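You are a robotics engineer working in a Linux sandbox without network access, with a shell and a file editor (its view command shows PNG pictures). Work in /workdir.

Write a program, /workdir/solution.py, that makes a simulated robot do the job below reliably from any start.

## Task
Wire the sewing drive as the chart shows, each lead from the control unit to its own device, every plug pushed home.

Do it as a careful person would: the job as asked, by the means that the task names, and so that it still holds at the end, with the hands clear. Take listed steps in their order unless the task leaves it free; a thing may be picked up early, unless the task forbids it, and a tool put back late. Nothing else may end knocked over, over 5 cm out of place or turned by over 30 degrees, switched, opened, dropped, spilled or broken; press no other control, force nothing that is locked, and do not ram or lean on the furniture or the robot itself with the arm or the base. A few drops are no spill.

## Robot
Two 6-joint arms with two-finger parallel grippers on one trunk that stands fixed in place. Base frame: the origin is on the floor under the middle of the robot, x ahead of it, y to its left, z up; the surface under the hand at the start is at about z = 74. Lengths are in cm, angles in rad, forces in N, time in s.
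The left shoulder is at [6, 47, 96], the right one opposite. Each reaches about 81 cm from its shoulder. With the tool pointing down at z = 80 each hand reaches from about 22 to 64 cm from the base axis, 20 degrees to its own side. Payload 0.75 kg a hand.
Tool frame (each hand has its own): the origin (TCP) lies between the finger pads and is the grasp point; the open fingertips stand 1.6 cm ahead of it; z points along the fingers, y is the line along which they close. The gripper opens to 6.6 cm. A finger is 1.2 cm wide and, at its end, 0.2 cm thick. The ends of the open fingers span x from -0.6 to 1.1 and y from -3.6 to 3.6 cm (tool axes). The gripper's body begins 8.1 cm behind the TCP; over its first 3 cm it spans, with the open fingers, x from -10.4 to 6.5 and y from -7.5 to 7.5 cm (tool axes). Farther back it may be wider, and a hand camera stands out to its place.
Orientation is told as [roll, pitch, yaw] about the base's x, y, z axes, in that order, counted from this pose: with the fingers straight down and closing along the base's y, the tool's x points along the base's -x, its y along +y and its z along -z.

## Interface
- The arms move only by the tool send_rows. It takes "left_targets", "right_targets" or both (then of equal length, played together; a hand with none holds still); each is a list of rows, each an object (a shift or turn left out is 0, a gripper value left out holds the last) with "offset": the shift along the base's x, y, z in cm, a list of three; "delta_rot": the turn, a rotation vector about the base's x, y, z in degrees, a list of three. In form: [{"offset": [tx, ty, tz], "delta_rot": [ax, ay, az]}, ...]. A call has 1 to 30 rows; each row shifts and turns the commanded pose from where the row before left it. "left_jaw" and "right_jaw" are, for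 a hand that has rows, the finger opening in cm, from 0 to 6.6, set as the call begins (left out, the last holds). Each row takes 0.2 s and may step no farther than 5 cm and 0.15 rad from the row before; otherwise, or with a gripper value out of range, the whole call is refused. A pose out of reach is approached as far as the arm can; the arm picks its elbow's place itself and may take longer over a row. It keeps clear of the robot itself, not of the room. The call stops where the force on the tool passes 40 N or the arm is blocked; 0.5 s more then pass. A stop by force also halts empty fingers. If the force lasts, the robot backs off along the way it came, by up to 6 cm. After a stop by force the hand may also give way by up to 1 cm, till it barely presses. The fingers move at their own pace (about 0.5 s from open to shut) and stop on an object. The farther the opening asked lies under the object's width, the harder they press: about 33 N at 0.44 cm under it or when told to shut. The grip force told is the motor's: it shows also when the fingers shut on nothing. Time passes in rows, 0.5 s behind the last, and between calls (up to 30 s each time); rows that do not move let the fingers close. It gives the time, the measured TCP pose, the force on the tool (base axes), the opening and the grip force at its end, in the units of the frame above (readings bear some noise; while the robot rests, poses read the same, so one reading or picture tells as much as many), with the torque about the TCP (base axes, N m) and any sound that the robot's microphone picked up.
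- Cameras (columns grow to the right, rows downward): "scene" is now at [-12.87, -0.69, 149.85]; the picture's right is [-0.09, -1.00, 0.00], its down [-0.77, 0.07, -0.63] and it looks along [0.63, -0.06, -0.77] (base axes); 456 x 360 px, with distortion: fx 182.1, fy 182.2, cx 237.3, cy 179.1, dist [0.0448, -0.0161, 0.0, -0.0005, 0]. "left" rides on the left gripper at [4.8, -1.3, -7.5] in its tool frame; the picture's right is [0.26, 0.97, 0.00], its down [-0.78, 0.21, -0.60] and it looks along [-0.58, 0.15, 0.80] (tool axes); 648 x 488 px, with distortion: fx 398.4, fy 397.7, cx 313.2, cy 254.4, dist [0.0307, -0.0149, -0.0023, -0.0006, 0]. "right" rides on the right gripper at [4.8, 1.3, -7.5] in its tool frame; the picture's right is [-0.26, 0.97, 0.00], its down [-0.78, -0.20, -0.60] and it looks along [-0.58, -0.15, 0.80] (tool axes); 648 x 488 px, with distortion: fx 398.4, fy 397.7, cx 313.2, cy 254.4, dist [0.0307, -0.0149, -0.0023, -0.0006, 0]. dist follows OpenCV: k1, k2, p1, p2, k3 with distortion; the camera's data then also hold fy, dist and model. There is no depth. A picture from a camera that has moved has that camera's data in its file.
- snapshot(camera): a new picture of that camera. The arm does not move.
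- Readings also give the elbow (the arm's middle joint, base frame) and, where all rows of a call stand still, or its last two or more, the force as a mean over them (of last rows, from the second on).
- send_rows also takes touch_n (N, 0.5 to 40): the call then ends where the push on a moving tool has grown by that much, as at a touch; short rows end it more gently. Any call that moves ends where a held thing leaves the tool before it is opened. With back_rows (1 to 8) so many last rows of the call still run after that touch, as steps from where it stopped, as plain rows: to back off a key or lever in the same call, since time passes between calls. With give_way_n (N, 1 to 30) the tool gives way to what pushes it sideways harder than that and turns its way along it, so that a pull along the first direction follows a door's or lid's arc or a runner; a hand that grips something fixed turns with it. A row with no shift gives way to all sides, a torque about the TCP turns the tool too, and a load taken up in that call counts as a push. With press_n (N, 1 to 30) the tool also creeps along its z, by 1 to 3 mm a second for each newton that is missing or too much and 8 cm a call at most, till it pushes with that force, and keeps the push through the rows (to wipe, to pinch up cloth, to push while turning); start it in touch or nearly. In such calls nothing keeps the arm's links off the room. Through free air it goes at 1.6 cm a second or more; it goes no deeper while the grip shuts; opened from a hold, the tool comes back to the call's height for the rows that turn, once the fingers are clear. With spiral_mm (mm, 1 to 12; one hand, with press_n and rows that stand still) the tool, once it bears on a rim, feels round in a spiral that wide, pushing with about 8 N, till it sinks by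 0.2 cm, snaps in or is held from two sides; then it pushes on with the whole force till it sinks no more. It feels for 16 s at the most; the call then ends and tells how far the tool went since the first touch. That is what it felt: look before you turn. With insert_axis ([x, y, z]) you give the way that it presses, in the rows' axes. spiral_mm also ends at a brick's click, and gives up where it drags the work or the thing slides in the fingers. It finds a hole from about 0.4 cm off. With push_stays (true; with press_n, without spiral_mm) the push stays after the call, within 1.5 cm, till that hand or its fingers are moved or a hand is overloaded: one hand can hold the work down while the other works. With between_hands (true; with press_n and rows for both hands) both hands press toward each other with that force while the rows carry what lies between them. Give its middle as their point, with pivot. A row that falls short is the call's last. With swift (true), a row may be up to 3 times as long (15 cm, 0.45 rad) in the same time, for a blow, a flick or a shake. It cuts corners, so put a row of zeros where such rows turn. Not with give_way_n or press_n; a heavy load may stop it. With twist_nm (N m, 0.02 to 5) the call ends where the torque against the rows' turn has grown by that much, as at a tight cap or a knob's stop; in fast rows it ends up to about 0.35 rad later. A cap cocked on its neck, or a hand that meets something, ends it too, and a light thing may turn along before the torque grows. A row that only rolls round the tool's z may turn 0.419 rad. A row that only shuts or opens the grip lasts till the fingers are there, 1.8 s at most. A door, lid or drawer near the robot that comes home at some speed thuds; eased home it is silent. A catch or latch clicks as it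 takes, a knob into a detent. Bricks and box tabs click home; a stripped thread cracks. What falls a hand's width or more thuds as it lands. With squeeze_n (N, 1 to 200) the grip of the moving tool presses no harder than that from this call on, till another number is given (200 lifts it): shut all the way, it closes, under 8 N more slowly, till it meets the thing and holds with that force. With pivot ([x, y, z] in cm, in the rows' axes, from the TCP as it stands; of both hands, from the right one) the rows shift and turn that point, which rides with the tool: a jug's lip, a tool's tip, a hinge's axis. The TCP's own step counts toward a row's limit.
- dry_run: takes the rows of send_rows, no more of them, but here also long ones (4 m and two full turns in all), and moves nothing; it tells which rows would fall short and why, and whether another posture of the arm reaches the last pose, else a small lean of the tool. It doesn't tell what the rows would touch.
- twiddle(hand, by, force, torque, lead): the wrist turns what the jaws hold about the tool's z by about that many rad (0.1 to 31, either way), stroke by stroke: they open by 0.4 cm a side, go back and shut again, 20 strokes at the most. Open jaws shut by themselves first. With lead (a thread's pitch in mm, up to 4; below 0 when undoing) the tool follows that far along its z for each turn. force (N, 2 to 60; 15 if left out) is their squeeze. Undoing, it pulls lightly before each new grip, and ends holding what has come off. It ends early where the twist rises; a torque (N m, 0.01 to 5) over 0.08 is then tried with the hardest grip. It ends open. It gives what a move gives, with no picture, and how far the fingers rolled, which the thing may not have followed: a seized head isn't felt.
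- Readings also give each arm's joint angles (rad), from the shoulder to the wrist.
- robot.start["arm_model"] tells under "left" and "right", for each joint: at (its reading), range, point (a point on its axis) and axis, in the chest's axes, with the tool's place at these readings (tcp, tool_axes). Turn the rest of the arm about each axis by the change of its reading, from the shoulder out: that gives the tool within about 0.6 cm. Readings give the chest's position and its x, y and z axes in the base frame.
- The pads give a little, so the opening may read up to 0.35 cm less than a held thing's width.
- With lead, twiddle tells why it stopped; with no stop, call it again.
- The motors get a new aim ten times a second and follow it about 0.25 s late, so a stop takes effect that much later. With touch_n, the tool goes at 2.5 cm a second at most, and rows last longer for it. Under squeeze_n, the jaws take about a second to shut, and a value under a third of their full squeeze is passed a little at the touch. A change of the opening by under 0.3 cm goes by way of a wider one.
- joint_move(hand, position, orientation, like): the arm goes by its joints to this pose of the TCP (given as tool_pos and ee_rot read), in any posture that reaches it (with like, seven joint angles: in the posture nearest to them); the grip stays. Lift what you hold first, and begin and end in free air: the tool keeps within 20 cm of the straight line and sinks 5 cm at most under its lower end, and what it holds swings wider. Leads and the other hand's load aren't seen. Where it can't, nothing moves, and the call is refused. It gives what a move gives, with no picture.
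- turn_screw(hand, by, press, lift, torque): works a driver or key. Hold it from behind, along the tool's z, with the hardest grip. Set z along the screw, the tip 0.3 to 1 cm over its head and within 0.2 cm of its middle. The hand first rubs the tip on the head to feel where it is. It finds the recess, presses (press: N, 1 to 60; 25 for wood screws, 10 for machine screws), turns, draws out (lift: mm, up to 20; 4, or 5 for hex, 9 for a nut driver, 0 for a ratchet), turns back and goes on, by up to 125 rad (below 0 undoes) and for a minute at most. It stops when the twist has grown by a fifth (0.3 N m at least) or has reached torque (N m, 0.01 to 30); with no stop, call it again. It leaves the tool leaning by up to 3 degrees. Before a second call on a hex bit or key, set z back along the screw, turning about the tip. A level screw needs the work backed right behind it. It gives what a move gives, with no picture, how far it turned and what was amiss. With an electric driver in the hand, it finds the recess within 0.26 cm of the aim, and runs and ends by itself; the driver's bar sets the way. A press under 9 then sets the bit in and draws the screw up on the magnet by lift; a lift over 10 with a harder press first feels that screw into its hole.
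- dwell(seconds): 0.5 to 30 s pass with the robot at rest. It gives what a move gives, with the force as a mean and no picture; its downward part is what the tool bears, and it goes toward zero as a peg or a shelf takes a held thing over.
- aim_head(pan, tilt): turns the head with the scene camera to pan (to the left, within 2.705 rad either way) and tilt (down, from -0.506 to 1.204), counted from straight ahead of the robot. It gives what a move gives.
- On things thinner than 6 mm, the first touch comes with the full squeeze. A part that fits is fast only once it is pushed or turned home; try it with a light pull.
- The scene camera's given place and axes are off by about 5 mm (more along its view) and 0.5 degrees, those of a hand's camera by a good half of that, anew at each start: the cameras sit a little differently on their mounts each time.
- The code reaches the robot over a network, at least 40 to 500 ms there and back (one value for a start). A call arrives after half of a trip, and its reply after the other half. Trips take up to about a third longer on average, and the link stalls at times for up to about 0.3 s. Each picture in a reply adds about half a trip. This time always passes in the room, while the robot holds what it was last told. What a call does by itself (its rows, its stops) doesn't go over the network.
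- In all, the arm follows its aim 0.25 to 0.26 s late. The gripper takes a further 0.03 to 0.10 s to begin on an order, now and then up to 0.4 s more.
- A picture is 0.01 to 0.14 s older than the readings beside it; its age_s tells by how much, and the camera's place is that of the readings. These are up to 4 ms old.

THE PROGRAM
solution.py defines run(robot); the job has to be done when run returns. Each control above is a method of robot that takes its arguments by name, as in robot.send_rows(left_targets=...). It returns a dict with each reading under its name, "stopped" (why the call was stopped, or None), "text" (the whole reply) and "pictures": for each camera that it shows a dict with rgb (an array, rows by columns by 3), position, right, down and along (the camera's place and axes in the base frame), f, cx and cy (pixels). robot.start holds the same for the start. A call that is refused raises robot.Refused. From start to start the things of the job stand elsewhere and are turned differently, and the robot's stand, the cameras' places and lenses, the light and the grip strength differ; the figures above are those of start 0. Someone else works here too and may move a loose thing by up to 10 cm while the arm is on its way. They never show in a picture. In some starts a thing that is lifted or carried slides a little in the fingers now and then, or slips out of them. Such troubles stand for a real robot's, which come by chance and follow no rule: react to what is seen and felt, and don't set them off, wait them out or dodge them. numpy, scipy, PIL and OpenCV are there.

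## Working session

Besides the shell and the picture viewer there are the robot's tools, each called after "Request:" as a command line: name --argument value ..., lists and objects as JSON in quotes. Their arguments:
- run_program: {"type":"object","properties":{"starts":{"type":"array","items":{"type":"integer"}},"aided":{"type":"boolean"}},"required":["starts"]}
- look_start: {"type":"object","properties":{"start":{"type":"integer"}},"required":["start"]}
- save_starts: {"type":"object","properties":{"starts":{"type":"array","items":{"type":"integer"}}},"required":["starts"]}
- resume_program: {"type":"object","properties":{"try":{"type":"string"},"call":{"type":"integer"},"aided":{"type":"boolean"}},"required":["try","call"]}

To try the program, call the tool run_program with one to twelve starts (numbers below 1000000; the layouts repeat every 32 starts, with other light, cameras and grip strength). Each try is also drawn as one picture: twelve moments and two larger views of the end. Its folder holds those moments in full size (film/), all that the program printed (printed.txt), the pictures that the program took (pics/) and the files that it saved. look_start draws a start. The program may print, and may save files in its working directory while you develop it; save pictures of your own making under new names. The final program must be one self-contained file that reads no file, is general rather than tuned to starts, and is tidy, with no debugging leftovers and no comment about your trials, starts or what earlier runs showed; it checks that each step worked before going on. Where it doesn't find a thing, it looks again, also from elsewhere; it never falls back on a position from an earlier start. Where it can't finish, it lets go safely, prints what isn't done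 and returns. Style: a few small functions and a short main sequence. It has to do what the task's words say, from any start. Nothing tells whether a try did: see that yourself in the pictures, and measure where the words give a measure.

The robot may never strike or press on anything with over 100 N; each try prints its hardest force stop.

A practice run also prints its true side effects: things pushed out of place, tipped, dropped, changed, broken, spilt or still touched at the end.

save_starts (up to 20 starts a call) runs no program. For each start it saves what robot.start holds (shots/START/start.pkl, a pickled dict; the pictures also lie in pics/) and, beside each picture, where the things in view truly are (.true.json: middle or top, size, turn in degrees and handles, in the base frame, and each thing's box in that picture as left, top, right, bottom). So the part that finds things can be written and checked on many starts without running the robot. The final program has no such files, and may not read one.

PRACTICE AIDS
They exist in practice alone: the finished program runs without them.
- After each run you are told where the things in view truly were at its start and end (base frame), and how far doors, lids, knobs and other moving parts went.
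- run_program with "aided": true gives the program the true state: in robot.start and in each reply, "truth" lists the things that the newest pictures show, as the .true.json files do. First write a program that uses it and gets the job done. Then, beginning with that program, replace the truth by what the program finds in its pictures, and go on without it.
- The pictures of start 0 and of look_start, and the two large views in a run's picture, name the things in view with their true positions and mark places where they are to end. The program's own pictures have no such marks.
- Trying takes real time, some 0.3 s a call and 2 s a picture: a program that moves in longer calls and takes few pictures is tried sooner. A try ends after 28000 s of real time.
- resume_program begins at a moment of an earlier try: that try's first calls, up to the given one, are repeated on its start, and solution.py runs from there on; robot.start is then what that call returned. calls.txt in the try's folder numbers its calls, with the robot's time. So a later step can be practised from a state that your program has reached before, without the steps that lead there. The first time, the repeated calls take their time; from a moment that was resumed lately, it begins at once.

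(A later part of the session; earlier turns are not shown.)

```bash
cd /workdir && wc -l src/*.py && cat src/a_base.py src/d_arm.py
```

```text
    90 src/a_base.py
   102 src/b_rig.py
   166 src/c_view.py
   184 src/ce_plugs.py
   228 src/d_arm.py
   173 src/e_table.py
   402 src/f_plan.py
   559 src/g_work.py
  1904 total
"""Wires the sewing drive as its chart shows.

Places are in cm in the bench frame: the origin lies on the table under the
middle of the control unit's front, x points into that front, y left, z up.
Poses are 4 x 4 matrices.
"""
from collections import namedtuple
from copy import copy
from itertools import combinations, permutations, product

import cv2
import numpy as np
from scipy.optimize import linear_sum_assignment
from scipy.spatial import ConvexHull
from scipy.spatial.transform import Rotation

X, Y, Z = np.eye(3)
DOWN = np.diag([-1.0, 1.0, -1.0])   # the tool's axes with the fingers straight down


class Trouble(Exception):
    """A step did not work out."""


# ---------------------------------------------------------------- geometry

def turn(vector):
    return cv2.Rodrigues(np.asarray(vector, float))[0]


def turn_of(matrix):
    return Rotation.from_matrix(matrix).as_rotvec()


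def unit(v):
    return v / np.maximum(np.linalg.norm(v, axis=-1, keepdims=True), 1e-9)


def wrap(angle):
    return (angle + np.pi) % (2 * np.pi) - np.pi


def ramp(x, low, high):
    return np.clip((x - low) / (high - low), 0, 1)


def pose(place=(0, 0, 0), axes=np.eye(3)):
    T = np.eye(4)
    T[:3, :3], T[:3, 3] = axes, place
    return T


def inverse(T):
    return pose(-T[:3, :3].T @ T[:3, 3], T[:3, :3].T)


def apply(T, points):
    return np.asarray(points, float) @ T[:3, :3].T + T[:3, 3]


def shifted(T, by):
    return pose(T[:3, 3] + by, T[:3, :3])


def nudged(T, step):
    """T shifted by step[:3] and turned about its own place by step[3:]."""
    return pose(T[:3, 3] + step[:3], turn(step[3:]) @ T[:3, :3])


def gap(A, B):
    """The step that takes pose B to pose A."""
    return np.r_[A[:3, 3] - B[:3, 3], turn_of(A[:3, :3] @ B[:3, :3].T)]


def line(start, goal, stride):
    """Poses at most stride apart on the straight way to goal."""
    step = gap(goal, start)
    count = int(max(np.linalg.norm(step[:3]), 25 * np.linalg.norm(step[3:])) / stride - 0.01) + 1
    return [nudged(start, step * k / count) for k in range(1, count + 1)]


def apart(A, B):
    return np.linalg.norm(A[:3, 3] - B[:3, 3])


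def tool_pose(place, yaw=0.0, pitch=0.0, roll=0.0):
    """Fingers down, then leant sideways by roll and ahead by pitch, then turned by yaw."""
    return pose(place, turn(yaw * Z) @ turn(roll * X) @ turn(-pitch * Y) @ DOWN)


# ---------------------------------------------------------------- arms

ALONG_FOREARM = np.array([[0, 0, -1], [0, 1, 0], [1, 0, 0]], float)   # wrist axes in the tool frame
# Expected errors: the six joints' zeros, the arm's base on the bench, the camera on the hand.
ERROR_SIZES = np.array([0.03, 0.01, 0.01, 0.06, 0.04, 0.06] + [3, 8, 0.4, 0.008, 0.008, 0.03]
                       + [0.25, 0.25, 0.45, 0.005, 0.005, 0.005])
JOINT_RANGES = np.array([[-3.0, 0.1, 0.55, -2.9, 0.2, -3.04], [3.0, 2.0, 2.7, 2.9, 2.18, 3.04]])
# How far each joint's command has to swing before a joint that turns back moves again.
DEAD_BANDS = np.array([0.005, 0.029, 0.013, 0.005, 0.009, 0.005])
JOINT_STIFFNESS = np.array([7000, 17500, 17500, 3500, 5500, 2000])   # N cm / rad
BENCH_GUESS = np.array([50.0, -2.0, 74.0])   # in the robot's frame; only aims the first look
PLATFORM_X, PLATFORM_Z = 17.5, 87.0   # the hand has to stay ahead of or above the robot's own platform
OPEN = 6.6
SHORTFALLS = ("out of reach", "commanded pose is now the measured")


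def camera_of(picture):
    axes = np.array([picture["right"], picture["down"], picture["along"]], float).T
    return pose(picture["position"], Rotation.from_matrix(axes).as_matrix())


class Arm:
    """One arm, calibrated against the bench from its own pictures as it works.

    Its joints are: waist, rise of the upper arm, bend of the elbow and the wrist's roll, bend and twist.
    """

    def __init__(self, robot, name):
        self.robot, self.name, self.side = robot, name, 1 if name == "left" else -1
        model = robot.start["arm_model"][name]
        shoulder, elbow, wrist = np.array(model["point"])[[1, 3, 5]]
        self.shoulder = shoulder + robot.start["chest position"]
        self.upper, self.fore, self.hand = np.linalg.norm([elbow - shoulder, wrist - elbow, model["tcp"] - wrist], axis=1)
        self.popped = False   # whether a plug was heard to come out of its socket
        self.read(robot.start)
        self.command = self.forward(self.q)
        self.plain_mount = inverse(self.command) @ camera_of(robot.start["pictures"][name])
        self.bench_guess = BENCH_GUESS.copy()
        self.errors, self.spread = np.zeros(18), np.diag(ERROR_SIZES ** 2)
        self.sightings = []
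        self.wanted, self.way, self.lead = self.q, np.zeros(6), np.zeros(6)
        self.wood = None

    def forward(self, q, with_axes=False):
        """The tool's pose in the robot's frame as the robot itself reckons it."""
        waist = turn(q[0] * Z)
        elbow = self.shoulder + self.upper * (waist @ turn(-q[1] * Y))[:, 0]
        forearm = waist @ turn((q[2] - q[1]) * Y)
        wrist = elbow + self.fore * forearm[:, 0]
        rolled = forearm @ turn(q[3] * X)
        hand = rolled @ turn(q[4] * Y) @ turn(q[5] * X)
        T = pose(wrist + self.hand * hand[:, 0], hand @ ALONG_FOREARM.T)
        if not with_axes:
            return T
        return (T, np.array([self.shoulder, self.shoulder, elbow, wrist, wrist, wrist]),
                np.array([Z, -waist[:, 1], waist[:, 1], forearm[:, 0], rolled[:, 1], hand[:, 0]]))

    def backward(self, T):
        """The joints for a pose in the robot's frame, or for a stack of poses."""
        x, y, z = np.moveaxis(T[..., :3, 3] - self.hand * T[..., :3, 2] - self.shoulder, -1, 0)
        cosine = (x * x + y * y + z * z - self.upper ** 2 - self.fore ** 2) / (2 * self.upper * self.fore)
        waist, bend = np.arctan2(y, x), np.arccos(np.clip(cosine, -1, 1))
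        rise = np.arctan2(z, np.hypot(x, y)) + np.arctan2(self.fore * np.sin(bend), self.upper + self.fore * np.cos(bend))
        along = np.stack([np.cos(waist), np.sin(waist), np.tan(rise - bend)], -1) * np.cos(rise - bend)[..., None]
        across = np.stack([-np.sin(waist), np.cos(waist), 0 * waist], -1)
        W = np.stack([along, across, np.cross(along, across)], -2) @ T[..., :3, :3] @ ALONG_FOREARM
        return np.stack([waist, rise, bend, np.arctan2(W[..., 1, 0], -W[..., 2, 0]),
                         np.arccos(np.clip(W[..., 0, 0], -1, 1)), np.arctan2(W[..., 0, 1], W[..., 0, 2])], -1)

    def base(self):
        """The robot's frame in the bench frame, as this arm's pictures have it."""
        return nudged(pose(self.shoulder - self.bench_guess), self.errors[6:12]) @ pose(-self.shoulder)

    def mount(self):
        return self.plain_mount @ nudged(np.eye(4), self.errors[12:])

    def tool(self, q=None):
        return self.base() @ self.forward((self.q if q is None else q) + self.errors[:6])

    def joints_for(self, T):
        q = self.backward(inverse(self.base()) @ T) - self.errors[:6]
        q[..., 5] = wrap(q[..., 5])
        return q

    def room(self, T):
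        """How far, in rad, the joints stay from their limits at this pose; nearness to the platform counts alike."""
        q = self.joints_for(T)
        free = np.minimum(q - JOINT_RANGES[0], JOINT_RANGES[1] - q)
        free[..., 3] = free[..., 3] * np.sin(q[..., 4]) - 0.1   # a nearly straight wrist rolls far for a small turn
        x, _, z = np.moveaxis((inverse(self.base()) @ T)[..., :3, :] @ HAND_CORNERS.T, -2, 0)
        return np.minimum(free.min(-1), 0.15 * np.maximum(x - PLATFORM_X, z - PLATFORM_Z).min(-1))

    def camera_model(self, q):
        """The camera's pose at these joints, and how each of the errors moves it."""
        base = self.base()
        T, points, axes = self.forward(q + self.errors[:6], True)
        camera = base @ T @ self.mount()
        points, axes = apply(base, points), axes @ base[:3, :3].T
        J = np.zeros((6, 18))
        J[:, :6] = np.c_[np.cross(axes, camera[:3, 3] - points), axes].T
        J[:, 6:12] = np.eye(6)
        J[:3, 9:12] = np.cross(np.eye(3), camera[:3, 3] - points[0]).T
        J[:3, 12:15] = J[3:, 15:] = camera[:3, :3]
        return camera, J

    def calibrate(self):
        """Fits the errors to all sightings of the bench; those near the present posture count most."""
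        for round_ in range(4):
            A, b = np.diag(ERROR_SIZES ** -2.0), -self.errors / ERROR_SIZES ** 2
            for q, seen, information in self.sightings:
                camera, J = self.camera_model(q)
                far = min(np.linalg.norm((q - self.q) * [2, 2, 1, 0.5, 0.5, 0.5]), 1.5)
                noise = np.diag([0.015 + 0.04 * far] * 3 + [0.001 + 0.001 * far] * 3) ** 2
                W, miss = np.linalg.solve(np.eye(6) + information @ noise, information), gap(seen, camera)
                if round_ > 1:
                    W = W / (1 + miss @ W @ miss / 12)
                A, b = A + J.T @ W @ J, b + J.T @ W @ miss
            self.errors = self.errors + np.linalg.solve(A, b)
        self.spread = np.linalg.inv(A)

    def read(self, reply):
        axes = Rotation.from_euler("xyz", reply[self.name + "_ee_rot"]).as_matrix() @ DOWN
        self.q = self.backward(pose(reply[self.name + "_tool_pos"], axes))
        self.opening = reply[self.name + "_width"]
        self.force = np.array(reply[self.name + "_wrist_force"], float)
        self.reply, self.popped = reply, self.popped or "pop" in reply.get("text", "")

    def holds(self):
        return self.opening > 0.2 and self.reply[self.name + "_grip_force"] > 5

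    def look(self):
        """Takes a picture; what it shows of the bench improves the calibration."""
        picture = self.robot.snapshot(camera=self.name)["pictures"][self.name]
        self.q = self.backward(camera_of(picture) @ inverse(self.plain_mount))
        camera, J = self.camera_model(self.q)
        view = View(picture, camera, self.mount(), self.opening, 4 if len(self.sightings) > 4 else 10)
        sighting = locate_camera(DRIVE_EDGES, view, J @ self.spread @ J.T)
        if sighting:
            self.sightings.append((self.q, *sighting))
            self.calibrate()
            view.camera = self.camera_model(self.q)[0]
        note(setattr(view, 'located', sighting is not None)) if False else setattr(view, 'located', sighting is not None)
        wood = wood_colour(view)
        self.wood = self.wood if wood is None else wood
        view.shares = None if self.wood is None else colour_shares(view.rgb, self.wood)
        return view

    def send(self, commands, opening=None):
        """Plays these commanded poses as rows; returns why the robot stopped short, if it did."""
        rows, jaw = [], {} if opening is None else {self.name + "_jaw": float(opening)}
        elbow_step = 0.03 if self.holds() else 0.06
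        for T in commands:
            step, bend = gap(T, self.command), abs(self.backward(T)[2] - self.backward(self.command)[2])
            parts = int(max(np.linalg.norm(step[:3]) / 4.9, np.linalg.norm(step[3:]) / 0.145, bend / elbow_step)) + 1
            rows += [{"offset": (step[:3] / parts).tolist(), "delta_rot": np.degrees(step[3:] / parts).tolist()}] * parts
            self.command = T
        for first in range(0, len(rows), 30):
            try:
                self.read(self.robot.send_rows(**{self.name + "_targets": rows[first:first + 30]}, **jaw))
                stopped = self.reply["stopped"] or next((words for words in SHORTFALLS if words in self.reply["text"]), None)
            except self.robot.Refused as refusal:
                stopped = str(refusal)
            if stopped:
                self.command = self.forward(self.q)
                return stopped
        return None

    def grip(self, opening):
        self.send([self.command] * 3, opening)

    def take_up_friction(self, change):
        """Lets the command lead the joints that this change moves by their friction; tells which those are."""
        moving = np.abs(change) > 0.002
        way = np.where(moving, np.sign(change), self.way)
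        self.lead, self.way = self.lead + (way - self.way) * DEAD_BANDS / 2, way
        return moving

    def follow(self, path, learning=1.0, opening=None):
        """Moves the tool through these poses, and learns from what it lags at the end."""
        commands, q = [], self.q if learning == 1 else self.wanted
        for T in path:
            self.wanted = self.joints_for(T)
            q = np.where(self.take_up_friction(self.wanted - q), self.wanted, q)
            aim = self.wanted + self.lead
            aim[4] = min(aim[4], JOINT_RANGES[1, 4] + 0.02)
            commands.append(self.forward(aim))
        stopped = self.send(commands, opening)
        if stopped or apart(self.tool(), path[-1]) > 3.5:
            self.way, self.lead = np.zeros(6), np.zeros(6)
            if np.linalg.norm(self.force) < 25:
                self.command = self.forward(self.q)
            raise Trouble(f"the {self.name} arm fell short: {stopped or 'something holds it back'}")
        self.lead = self.lead + learning * np.clip(wrap(self.wanted - self.q), -0.03, 0.03)

    def go(self, goal, stride=1.5):
        self.follow(line(self.tool(), goal, stride))

    def ease(self, goal, count=26):
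        """Moves along a line, starting and stopping softly, so that a hanging lead does not swing."""
        start = self.tool()
        self.follow([nudged(start, gap(goal, start) * (1 - np.cos(a)) / 2) for a in np.linspace(0, np.pi, count + 1)[1:]])

    def glide(self, start, goal, stride):
        """Moves along a line in short steps, making up for the error after each."""
        for T in line(start, goal, stride):
            self.follow([T], learning=0.45)

    def swing(self, start, goal, stride):
        """Poses from start to goal with the joints turning evenly and the height changing evenly."""
        first, last = self.joints_for(start), self.joints_for(goal)
        count = int(max(np.linalg.norm(goal[:3, 3] - start[:3, 3]), 25 * np.abs(last - first).max()) / stride) + 1
        shares = np.arange(1, count + 1) / count
        poses = [self.tool(first + s * (last - first)) for s in shares]
        return [shifted(T, (s * goal[2, 3] + (1 - s) * start[2, 3] - T[2, 3]) * Z) for s, T in zip(shares, poses)]

    def push(self, goal, force):
        """Aims at goal and bears on along the bench's x with about this force; the joints are not alike in stiffness."""
        q = self.joints_for(goal)
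        self.take_up_friction(self.joints_for(shifted(goal, 0.3 * np.sign(force) * X)) - q)
        T, points, axes = self.forward(q, True)
        torques = np.cross(axes, apply(T, (0, 0, 1.3)) - points) @ self.base()[0, :3] * force
        return self.send([self.forward(q + self.lead + torques / JOINT_STIFFNESS)])

    def relax(self):
        self.lead, self.way = self.lead - self.way * DEAD_BANDS / 2, np.zeros(6)
        self.send([self.forward(self.q + self.lead)])
```

```bash
cd /workdir && cat src/f_plan.py
```

```text
# ---------------------------------------------------------------- choosing what to do

# A grasp pinches a plug that far along it, the hand slanting toward the plug's boot by slant and leaning round its
# axis by lean; hold is the tool's pose in the plug's level frame. An edgewise grasp is on a plug that lies on its
# narrow side. A plain grasp serves for plugging in; crossed tells of a cable over the plug ahead of the fingers.
Grasp = namedtuple("Grasp", "cost arm plug along slant backward hold lean edgewise opening plain crossed")
# A job takes a plug to a socket or to a spot on the table. With a landing, the whole lead is first hoisted clear of
# the others, and its other plug is laid down there. With a relay, the plug is handed to the other arm on the way.
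Job = namedtuple("Job", "cost grasp socket spot landing relay", defaults=[None] * 5)
# The other arm's grasp, and the plug's pose as it takes it.
Relay = namedtuple("Relay", "grasp meeting")
NO_JOB = Job(np.inf)
PITCHES = np.radians([-30, -15, 0, 10, 20, 28, 35, 40])
ROLLS = np.radians([0, -12, 12, -22, 22, -32, 32])
ALONGS = {-0.1: 0.0, -0.55: 0.3, 0.35: 0.8, -0.95: 1.0, 0.9: 1.5, -2.35: 3.0, 3.0: 3.0}   # with their costs
GIVING, TAKING = 0.9, -0.8   # where along a plug the two hands of a relay hold it
FINGER_GAP = 0.55
THIN = 0.35   # half the width of a plug's boot or tip
CABLE_LENGTH = 42.0
HANG = 47.0   # a lead that hangs from this height clears the table, but for its plug's tip
TOW, TRAIL = 8.0, 24.0   # how far its other plug is towed when it is laid down, and how far behind the hand
DETOUR = 7.0   # the cost of putting a plug down on the way
HOPELESS = 25.0
NO_LOAD = np.zeros((0, 3))


def clearance(tool, opening, leads, load=NO_LOAD):
    """The least distance of the hand and its load from what stands on the bench and from plugs that are home."""
    finger = FINGER_POINTS + opening / 2 * Y
    body = apply(tool, HAND)
    points = np.r_[body, apply(tool, np.r_[finger, finger * [1, -1, 1], load])]
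    seated = [((-3.6, y - lead.shape.half_width, SOCKET_Z - 0.7), (0, y + lead.shape.half_width, SOCKET_Z + 0.7))
              for lead in leads.values() for y in lead.home]
    boxes = np.array(FIXTURES + seated, float)
    boxes = boxes[((boxes[:, 0] < points.max(0) + 2) & (boxes[:, 1] > points.min(0) - 2)).all(1)]
    near = points[points[:, 0] > -6, None]
    outside = np.maximum(np.maximum(boxes[:, 0] - near, near - boxes[:, 1]), 0)
    return min(np.sqrt((outside ** 2).sum(-1).min(initial=4.0)), body[:, 2].min() - 1.2, points[:, 2].min() + 0.4)


def pinch(along, pitch, backward, reach):
    """The tool's pose in a level plug's frame, its fingers ending just short of that far under the plug's axis."""
    height = 0.17 + 1.65 * np.cos(pitch) + 0.62 * abs(np.sin(pitch)) - reach
    return pose(along * X) @ tool_pose((height * np.tan(pitch) * (1 if backward else -1), 0, height), np.pi * backward, pitch)


def leaning(lean):
    return pose(axes=turn(lean * X))


def drawn_back(tools, distance):
    return tools @ pose(-distance * Z)


def ways_to_lean(shape, frame, askew, on_body):
    """Ways to lean the hand, with their costs, for a plug that is rolled askew from resting on a face.

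    The closing fingers square up a body that is a little askew. Next to the drive, the hand may lean away from it.
    """
    lean = np.clip(askew - np.clip(askew, -0.2, 0.2), -0.45, 0.45)
    aways = np.sign(frame[0, 1]) * np.array([0, 0.22, 0.44] if frame[0, 3] > -7 else [0])
    return [(lean + away, 6 * abs(away) + 3 * abs(lean)) for away in aways
            if shape.round or not on_body or abs(lean + away - askew) < 0.35]


def ways_to_grasp(arm, plug, table, failed):
    """Grasps on the body, the boot or the tip."""
    shape, frame, (cables, others) = table.leads[plug.colour].shape, upright(plug.pose), table.crowd(plug)
    roll = roll_of(plug.pose, shape)
    edgewise = abs(roll) > np.pi / 4
    half_width, half_height = (shape.half_height, shape.half_width) if edgewise else shape[:2]
    tried = [g for g in failed if g.plug.colour == plug.colour and apart(g.plug.pose, plug.pose) < 2.5]
    for along in [a for a in ALONGS if a < BODY_END + shape.tip - 1]:
        crossed = covered(cables, frame, (along, BODY_END + shape.tip + 0.5), (0, shape.half_width + 0.5)) > 0.4
        inner = THIN if abs(along) > BODY_END else half_width
        beside = (inner + 0.15, inner + FINGER_GAP + 0.5)
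        for lean, cost in ways_to_lean(shape, frame, roll - edgewise * np.sign(roll) * np.pi / 2, abs(along) < BODY_END):
            reach = axis_height(shape, roll) - (inner + FINGER_GAP + 0.1) * abs(np.sin(lean))
            cost += ALONGS[along] + 6 * covered(cables, frame, (along - 0.85, along + 0.85), beside) + 2 * crossed
            cost += 4 * covered(cables, frame, (along - 0.85, along + 0.85), (0, inner)) + 6 * ramp(plug.score, 0.7, 0.45)
            for pitch, backward in product(PITCHES, (False, True)) if reach > 0.3 else ():
                hold, slant = pinch(along, pitch, backward, min(reach, half_height)), tilt_of(plug.pose) + (-pitch if backward else pitch)
                room, overhang = arm.room(frame @ leaning(lean) @ hold), -2.2 * np.sin(slant)
                if room > 0.02 and (along > -BODY_END or overhang < 0.1):
                    extra = 12 * covered(others, frame, (along - 0.8 + min(overhang, 0), along + 0.8 + max(overhang, 0)), beside)
                    extra += 4 * ramp(room, 0.3, 0) + 1.5 * abs(pitch - 0.4)
                    extra += sum(1 + 2 * (g.along == along) + (g.slant == slant) + (g.arm is arm) for g in tried)
                    plain = not (backward or edgewise) and reach > 0.45 and 0 <= slant < 0.75 and -1 < along < 0.5
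                    yield Grasp(cost + extra, arm, plug, along, slant, backward, hold, lean, edgewise,
                                2 * (inner + FINGER_GAP), plain, crossed)


def way_into(arm, lead, y, hold, leads, margin, rolls=ROLLS):
    """The cost of seating a plug that is held like this, and its roll in the socket; None if it can't be done."""
    ways = []
    for roll in rolls if lead.shape.round else [0]:
        tool = home_pose(y, roll) @ hold
        room = arm.room(np.array([shifted(tool, (x, 0, z)) for x, z in product((0, -lead.shape.tip - 4.5), (0, 3))])).min()
        if room > margin - 0.1:
            ways.append((4 * ramp(room, 0.45, 0) + abs(roll), roll))
    stretch = lead.shape.tip * ramp(np.linalg.norm((apply(arm.base(), arm.shoulder) - y * Y)[:2]), 58, 72)
    for cost, roll in sorted(ways):
        tool = home_pose(y, roll) @ hold
        if min(clearance(shifted(tool, up * Z), 2 * lead.shape.half_width + 0.6, leads) for up in (0, 3)) > 0.1 + margin:
            return cost + stretch, roll
    return None


def way_to_take(grasp, lying):
    return upright(lying) @ leaning(grasp.lean) @ grasp.hold


def true_hold(hold, lying):
    """A hold in the frame of the plug itself, which may have lain tilted."""
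    return pose(axes=turn(-tilt_of(lying) * Y)) @ hold


def way_down(spots, grasp):
    """The tool's poses for letting a plug go at these spots, the way it lay before."""
    return spots @ pose((0.3 + 0.3 * grasp.edgewise + 2 * abs(tilt_of(grasp.plug.pose))) * Z) @ grasp.hold


def way_to_hoist(arm, shape, hold, edgewise, start, landing):
    """Three poses of the tool: a held plug's lead hangs over start, it hangs beyond the landing, its other plug lies there.

    The held plug points upward as far as can be, since a cable keeps a sharp bend. A flat plug comes to lie flat if
    the held one's broad way lies across the landing.
    """
    facing = heading(landing) + np.pi / 2 * edgewise
    yaws = [facing + np.pi, facing] + ([0, 0.5, -0.5, 1, -1] if shape.round else [])
    places = np.array([start, apply(landing, (BODY_END + shape.tip + TOW) * X), apply(landing, -TRAIL * X)])
    places[:, 2] = HANG + shape.tip, HANG + shape.tip, 27
    leans = np.array([[tool_pose((0, 0, 0), yaw, pitch) for pitch in np.radians(range(20, 96, 15))] for yaw in yaws])
    tools = np.array([pose(place) @ leans for place in places]) @ pose(-apply(inverse(hold), -5 * X))
    merit = 10 * np.minimum(arm.room(tools), 0.25) + np.minimum(tools[..., 2, :3] @ hold[0, :3], [[[1]], [[1]], [[0.5]]])
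    best = merit.max(2).min(0).argmax()
    return tools[range(3), best, merit[:, best].argmax(1)]


def giving_pose(meetings, taker, hold):
    """The pose of the tool that holds a plug edgewise while the taker's fingers go onto its narrow sides."""
    return meetings @ leaning(taker.side * np.pi / 2) @ hold


def landings_around(x, y, shape, margin):
    """Where a lead's other plug can be laid down, this far from the table's edge, while the held one goes to x, y.

    With them come their costs for lying so near that much of the cable is slack.
    """
    spots = np.array([pose((px, py, shape.half_height), turn((np.arctan2(py - y, px - x) + askew) * Z))
                      for px, py, askew in product((-19, -17, -14.5, -12, -10), range(-48, 49, 2), (0, 0.5, -0.5))
                      if 12 < np.hypot(px - x, py - y) < 34])
    ahead, behind_ = (spots[:, 0, 3] + length * spots[:, 0, 0] for length in (BODY_END + shape.tip + TOW, -TRAIL))
    spots = spots[(np.maximum(ahead, behind_) < -5) & (ahead > TABLE_EDGE_X + margin) & (behind_ > TABLE_EDGE_X + 2)]
    return spots, 4 * ramp(np.linalg.norm(spots[:, :2, 3] - (x, y), axis=1), 20, 12)


def winding(arm, plugs, backward, y):
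    """In turns, the wrist's angle at these plugs less the angle through which a cable from socket y curves to them.

    Where a move changes this, it twists the cable, which then coils up or rolls its plug over.
    """
    away = plugs[..., :3, 3] - apply(arm.base(), arm.shoulder)
    waist, curve = np.arctan2(away[..., 1], away[..., 0]), np.pi + 1.5 * np.arctan2(y - plugs[..., 1, 3], -plugs[..., 0, 3])
    return (waist + wrap(heading(plugs) + np.pi * backward - waist) - curve - wrap(heading(plugs) - curve)) / (2 * np.pi)


def burial(lead, plug):
    """The harm in finishing a lead while another's plug lies within its loop, the more the nearer to the drive."""
    half, (x, y) = np.ptp(lead.sockets) / 2, plug.pose[:2, 3]
    depth = np.sqrt(2 * (CABLE_LENGTH / np.pi) ** 2 - half ** 2)
    within = ramp(np.hypot(min(x + 4, 0) / depth, (y - np.mean(lead.sockets)) / (half + 1)), 1.3, 0.9)
    return within * (2 + 6 * ramp(x, -12, -5))


class Planner:
    """Finds the cheapest next job. Leads are wired one after the other, so that each lies over the earlier ones."""

    def __init__(self, arms, table):
        self.arms, self.table, self.leads = arms, table, table.leads
        self.failed, self.known = [], {}
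        self.in_hand = None   # the lead that was moved last, and so lies on top

    def begun(self):
        return [lead for lead in self.leads.values() if len(lead.home) == 1]

    def next_job(self):
        """A job for a plug on the table. What a lead costs after the grasp counts little, since that is due in any order."""
        self.known, best, least = {}, NO_JOB, np.inf
        for lead, delay in sorted(self.delays().items(), key=lambda item: item[1]):
            job = self.job_for(lead) if delay < least else NO_JOB
            if job is not NO_JOB and delay + 0.7 * job.grasp.cost + 0.3 * job.cost < least:
                best, least = job, delay + 0.7 * job.grasp.cost + 0.3 * job.cost
        return best

    def job_for(self, lead):
        """Straight into a socket, or else by way of the other hand or of a better spot."""
        best, choices = NO_JOB, [self.grasps(plug) for plug in self.table.loose(lead)]
        for grasps in choices:
            best = self.direct_job(grasps, lead.empty_sockets(), not lead.home, best)
        for grasps in choices:
            best = self.staging_job(grasps, self.relay_job(grasps, best) if lead.home or lead is self.in_hand else best)
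        return best

    def grasps_in_socket(self, plug):
        self.known = {}
        return [g for g in self.grasps(plug) if g.plain and not g.lean and self.fits(g)]

    def job_for_ajar(self, plug, y):
        job = self.direct_job(self.grasps_in_socket(plug), [y], False, NO_JOB)
        return job._replace(cost=job.cost + 2 * self.leads[plug.colour].setbacks)

    def job_afresh(self, lead, y):
        """Pulls a lead's plug out of socket y, to hoist the lead by it."""
        grasps = self.grasps_in_socket(Plug(lead.colour, home_pose(y), 1.0))
        return self.staging_job(grasps, self.direct_job(grasps, lead.sockets, True, NO_JOB))

    def delays(self):
        """The leads that may be taken next, each with the cost of doing so."""
        if self.begun():
            return dict.fromkeys(self.begun(), 0)
        leads = [lead for lead in self.leads.values() if not lead.home]
        harm = {(a, b): sum(burial(a, plug) for plug in self.table.loose(b)) for a, b in permutations(leads, 2)}
        orders = {order: sum(harm[pair] for pair in combinations(order, 2)) for order in permutations(leads)}
        return {a: min(cost for order, cost in orders.items() if order[0] is a) + 8 * (a is not self.in_hand) + a.setbacks
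                for a in leads}

    def grasps(self, plug):
        return sorted((g for arm in self.arms for g in ways_to_grasp(arm, plug, self.table, self.failed)), key=lambda g: g.cost)

    def other(self, arm):
        return self.arms[arm is self.arms[0]]

    def fits(self, grasp):
        return clearance(way_to_take(grasp, grasp.plug.pose), grasp.opening, self.leads) > (0.35 if grasp.plain else 0.2)

    def socket_cost(self, arm, lead, y, along, pitch):
        key = (arm, y, along, pitch)
            way = way_into(arm, lead, y, pinch(along, pitch, False, lead.shape.half_height), self.leads, 0.15)
            self.known[key] = way[0] if way else np.inf

    def onward_cost(self, lead, spots, sockets, hoist):
        """What it would cost to take a plug from each of these spots, or lying a little askew, to one of these sockets."""
        spots = np.array([spots @ pose(axes=turn(askew * Z)) for askew in (0, 0.5, -0.5)])
        costs = np.full(spots.shape[:-2], HOPELESS)
        for arm, pitch in product(self.arms, PITCHES[2:]):
            entry = min(self.socket_cost(arm, lead, y, along, pitch) + ALONGS[along] for y in sockets for along in (-0.1, -0.55))
            if hoist and entry < HOPELESS:
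                entry = min(self.socket_cost(arm, lead, y, -0.55, pitch) + self.landing_on_the_way(arm, lead, y)[0] for y in sockets)
            if entry < HOPELESS:
                room = arm.room(spots @ pinch(-0.1, pitch, False, lead.shape.half_height))
                costs = np.minimum(costs, entry + 4 * ramp(room, 0.35, 0.05) + 1.5 * abs(pitch - 0.4) + HOPELESS * (room < 0.05))
        return np.average(costs, axis=0, weights=(3, 1, 1))

    def crowd_cost(self, spots, shape, but, scatter):
        """What lies under and next to a plug that comes down at each of these spots, give or take the scatter."""
        crowd = cv2.GaussianBlur(np.maximum(*self.table.crowd(but)), (0, 0), sigmaX=1.6 * scatter / CELL, sigmaY=scatter / CELL)
        area = covered(crowd, spots, (-2.2, 2 + shape.tip), (0.2, 1), 0.4) + covered(crowd, spots, (-1.8, 1.8), (1, 2.6), 0.4)
        return area * (1.5 if shape.round else 2.0)

    def best_landing(self, arm, lead, spots, costs, edgewise):
        """The cheapest of these landings that the arm can serve, with its cost; ones that were used before cost more."""
        shape, best = lead.shape, (np.inf, None)
        costs = costs + self.crowd_cost(spots, shape, lead, 1.6) + 0.2 * np.maximum(np.abs(spots[:, 0, 3] + 14) - 3, 0)
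        costs += sum(3 * ramp(np.linalg.norm(spots[:, :3, 3] - old[:3, 3], axis=1), 10, 4) for old in lead.landings)
        hold = pinch(-0.1, 0.4, False, shape.half_height)
        for cost, spot in zip(np.sort(costs), spots[np.argsort(costs)]):
            if cost < best[0]:
                room = arm.room(way_to_hoist(arm, shape, hold, edgewise, spot[:3, 3], spot)).min()
                if room > 0.05 and cost + 3 * ramp(room, 0.25, 0.05) < best[0]:
                    best = (cost + 3 * ramp(room, 0.25, 0.05), spot)
        return best

    def landing_on_the_way(self, arm, lead, y):
        """The cost and the landing for a lead on the way to socket y; best on the side of its other socket."""
        if (arm, y) not in self.known:
            (spots, costs), other = landings_around(-9, y, lead.shape, 7.5), sum(lead.sockets) - y
            costs += np.minimum(self.onward_cost(lead, spots, [other], False), DETOUR + (2 if lead.shape.round else 6))
            self.known[arm, y] = self.best_landing(arm, lead, spots, costs + 3 * ((spots[:, 1, 3] - y) * (other - y) < 0), False)
        return self.known[arm, y]

    def landing_behind(self, grasp, spot):
        """The cost and the landing for a lead whose held plug is put down at this spot; best with a straight cable."""
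        lead = self.leads[grasp.plug.colour]
        spots, costs = landings_around(*spot[:2, 3], lead.shape, 10)
        return self.best_landing(grasp.arm, lead, spots, 2 * costs + 2 * ramp(spots[:, :3, 0] @ spot[:3, 0], -1, 1) ** 2 * (1 if lead.shape.round else 4),
                                 grasp.edgewise)

    def direct_job(self, grasps, sockets, hoist, best):
        for g, y in product(grasps, sockets):
            lead, landing = self.leads[g.plug.colour], None
            if g.cost < best.cost and g.plain:
                cost = g.cost + self.socket_cost(g.arm, lead, y, g.along, g.slant)
                if hoist and cost < best.cost:
                    extra, landing = self.landing_on_the_way(g.arm, lead, y)
                    cost += extra
                if cost < best.cost and self.fits(g):
                    best = Job(cost, g, y, landing=landing)
        return best

    def spots_for(self, plug, ys, hoist):
        """Level poses on the table, and what each costs as a stop on this plug's way to a socket."""
        lead = self.leads[plug.colour]
        spots = np.array([pose((x, y, lead.shape.half_height), turn(yaw * Z))
                          for x, y, yaw in product(np.arange(-18, -8, 1.5), ys, np.arange(12) * np.pi / 6)])
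        cost = self.onward_cost(lead, spots, lead.empty_sockets(), not lead.home)
        cost += self.crowd_cost(spots, lead.shape, lead if hoist else plug, 0.4)
        if abs(roll_of(plug.pose, lead.shape)) > np.pi / 4:
            givers = [self.other(arm) for arm, y in product(self.arms, lead.empty_sockets()) if self.taking(arm, lead, y)]
            holds = [pinch(GIVING, pitch, pitch > 0, 1) for pitch in (-0.35, 0.35, 0.6)]
            cost += 8 * ramp(np.max([arm.room(spots @ hold) for arm, hold in product(givers or self.arms, holds)], 0), 0.35, 0.05)
        if not hoist:
            ends = [p.pose for p in self.table.loose(lead) if p is not plug] + [shifted(home_pose(y), -5 * X) for y in lead.home]
            cable = spots[:, :3, 3] - (ends + [plug.pose @ pose(-15 * X)])[0][:3, 3]
            slack = CABLE_LENGTH - np.linalg.norm(cable, axis=1)
            cost += np.maximum(5 - slack, 0) + len(lead.home) * 0.06 * np.maximum(18 - slack, 0) ** 2
            cost += 1.5 * (1 - (spots[:, :3, 0] * unit(cable)).sum(1))
        return spots, cost + 0.03 * np.linalg.norm(spots[:, :3, 3] - plug.pose[:3, 3], axis=1)

    def twist_cost(self, grasp, spots):
        """For the turns that a begun lead is twisted by at each of these spots, and after going on from there."""
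        lead = self.leads[grasp.plug.colour]
        if not lead.home:
            return 0
        (first,), (y,) = lead.home, lead.empty_sockets()
        arm = min(self.arms, key=lambda arm: min(self.socket_cost(arm, lead, y, -0.55, pitch) for pitch in PITCHES[2:]))
        twist = winding(grasp.arm, spots, grasp.backward, first) - winding(grasp.arm, grasp.plug.pose, grasp.backward, first)
        return 2.5 * (np.abs(twist) + np.abs(twist + winding(arm, home_pose(y), False, first) - winding(arm, spots, False, first)))

    def best_spot(self, grasp, spots, costs, limit):
        """The cheapest spot under the limit at which a plug can be let go, with its cost."""
        tools = way_down(spots, grasp)
        costs = costs + self.twist_cost(grasp, spots) + 2 * HOPELESS * ramp(grasp.arm.room(tools), 0.15, 0.0)
        for k in np.argsort(costs)[:80]:
            if costs[k] < limit and clearance(tools[k], 3, self.leads) > 0.35:
                return costs[k], spots[k]
        return np.inf, None

    def taking(self, arm, lead, y):
        """The slants, with their costs, at which an arm can take a plug from the other hand to socket y."""
        costs = {slant: self.socket_cost(arm, lead, y, TAKING, slant) for slant in PITCHES[3:]}
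        return {slant: cost for slant, cost in costs.items() if cost < HOPELESS}

    def best_meeting(self, given, taken):
        """The cost and the plug's pose for handing it from the one grasp to the other."""
        giver, taker, lead = given.arm, taken.arm, self.leads[given.plug.colour]
        meetings = np.array([pose((x, giver.base()[1, 3] + y, 11), turn(yaw * Z) @ turn(-taker.side * lean * X))
                             for x, y, yaw, lean in product((-19, -15), range(-15, 16, 5), np.arange(-1.2, 1.3, 0.4), (0.5, 0.8, 1.05))])
        tools = [(giver, giving_pose(meetings, taker, true_hold(given.hold, given.plug.pose))), (taker, meetings @ taken.hold)]
        room = np.min([arm.room(drawn_back(T, back)) for (arm, T), back in product(tools, (0, 9))], 0)
        costs = 4 * ramp(room, 0.5, 0.1) + HOPELESS * (room < 0.1) + 0.5 * np.abs(heading(meetings))
        for y in lead.home:
            costs += np.maximum(np.linalg.norm(meetings[:, :3, 3] - (-4, y, SOCKET_Z), axis=1) - 25, 0)
        for k in np.argsort(costs)[:20]:
            if min(clearance(T[k], 3, self.leads) for _, T in tools) > 1.9:
                return costs[k], meetings[k]
        return np.inf, None

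    def relay_job(self, grasps, best):
        """A job that hands a plug which lies on its narrow side to the other arm, and has that plug it in."""
        for g in [g for g in grasps if g.edgewise and g.along == GIVING and g.slant < -0.1]:
            taker, lead = self.other(g.arm), self.leads[g.plug.colour]
            ways = [(g.cost + DETOUR + cost + 8 * ramp(slant - g.slant, 1.0, 0.5), y, slant)
                    for y in lead.empty_sockets() for slant, cost in self.taking(taker, lead, y).items() if slant - g.slant > 0.55]
            if ways and min(ways)[0] < best.cost and self.fits(g):
                cost, y, slant = min(ways)
                taken = Grasp(0, taker, g.plug._replace(pose=upright(g.plug.pose)), TAKING, slant, False,
                              pinch(TAKING, slant, False, lead.shape.half_height + 0.15), 0, False,
                              2 * (lead.shape.half_width + FINGER_GAP), True, False)
                extra, meeting = self.best_meeting(g, taken)
                if cost + extra < best.cost:
                    best = Job(cost + extra, g, y, relay=Relay(taken, meeting))
        return best

    def staging_job(self, grasps, best):
        """A job that takes a plug to where the other arm or another grasp can go on with it."""
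        postures = {}
        for g in grasps:
            posture = g.arm, g.slant, g.backward, g.lean
            if g.cost + DETOUR < best.cost and posture not in postures and self.fits(g):
                postures[posture] = g
        if postures:
            plug, lead = grasps[0].plug, self.leads[grasps[0].plug.colour]
            spots, costs = self.spots_for(plug, self.arms[0].base()[1, 3] + np.arange(-24, 25, 2), not lead.home)
        for g in postures.values():
            # A hoist folds the cable sharply under a backward grasp, and twists it if the plug ends up facing the landing.
            harm = (4 * g.backward + ramp(spots[:, 1, 0] * g.arm.side, 0.3, 0.9)) * (0 if lead.home else 1 if lead.shape.round else 2.5)
            cost, spot = self.best_spot(g, spots, g.cost + costs + harm + DETOUR + 2 * lead.setbacks, best.cost)
            extra, landing = (0, None) if lead.home or spot is None else self.landing_behind(g, spot)
            if cost + extra / 2 < best.cost:
                best = Job(cost + extra / 2, g, spot=spot, landing=landing)
        return best

    def refuge(self, grasp, held):
        """A spot near a held plug at which it can be let go."""
        spots, costs = self.spots_for(grasp.plug._replace(pose=held), np.clip(held[1, 3], -38, 38) + np.arange(-10, 11, 2), False)
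        spot = self.best_spot(grasp, spots, costs, np.inf)[1]
        return spots[costs.argmin()] if spot is None else spot
```

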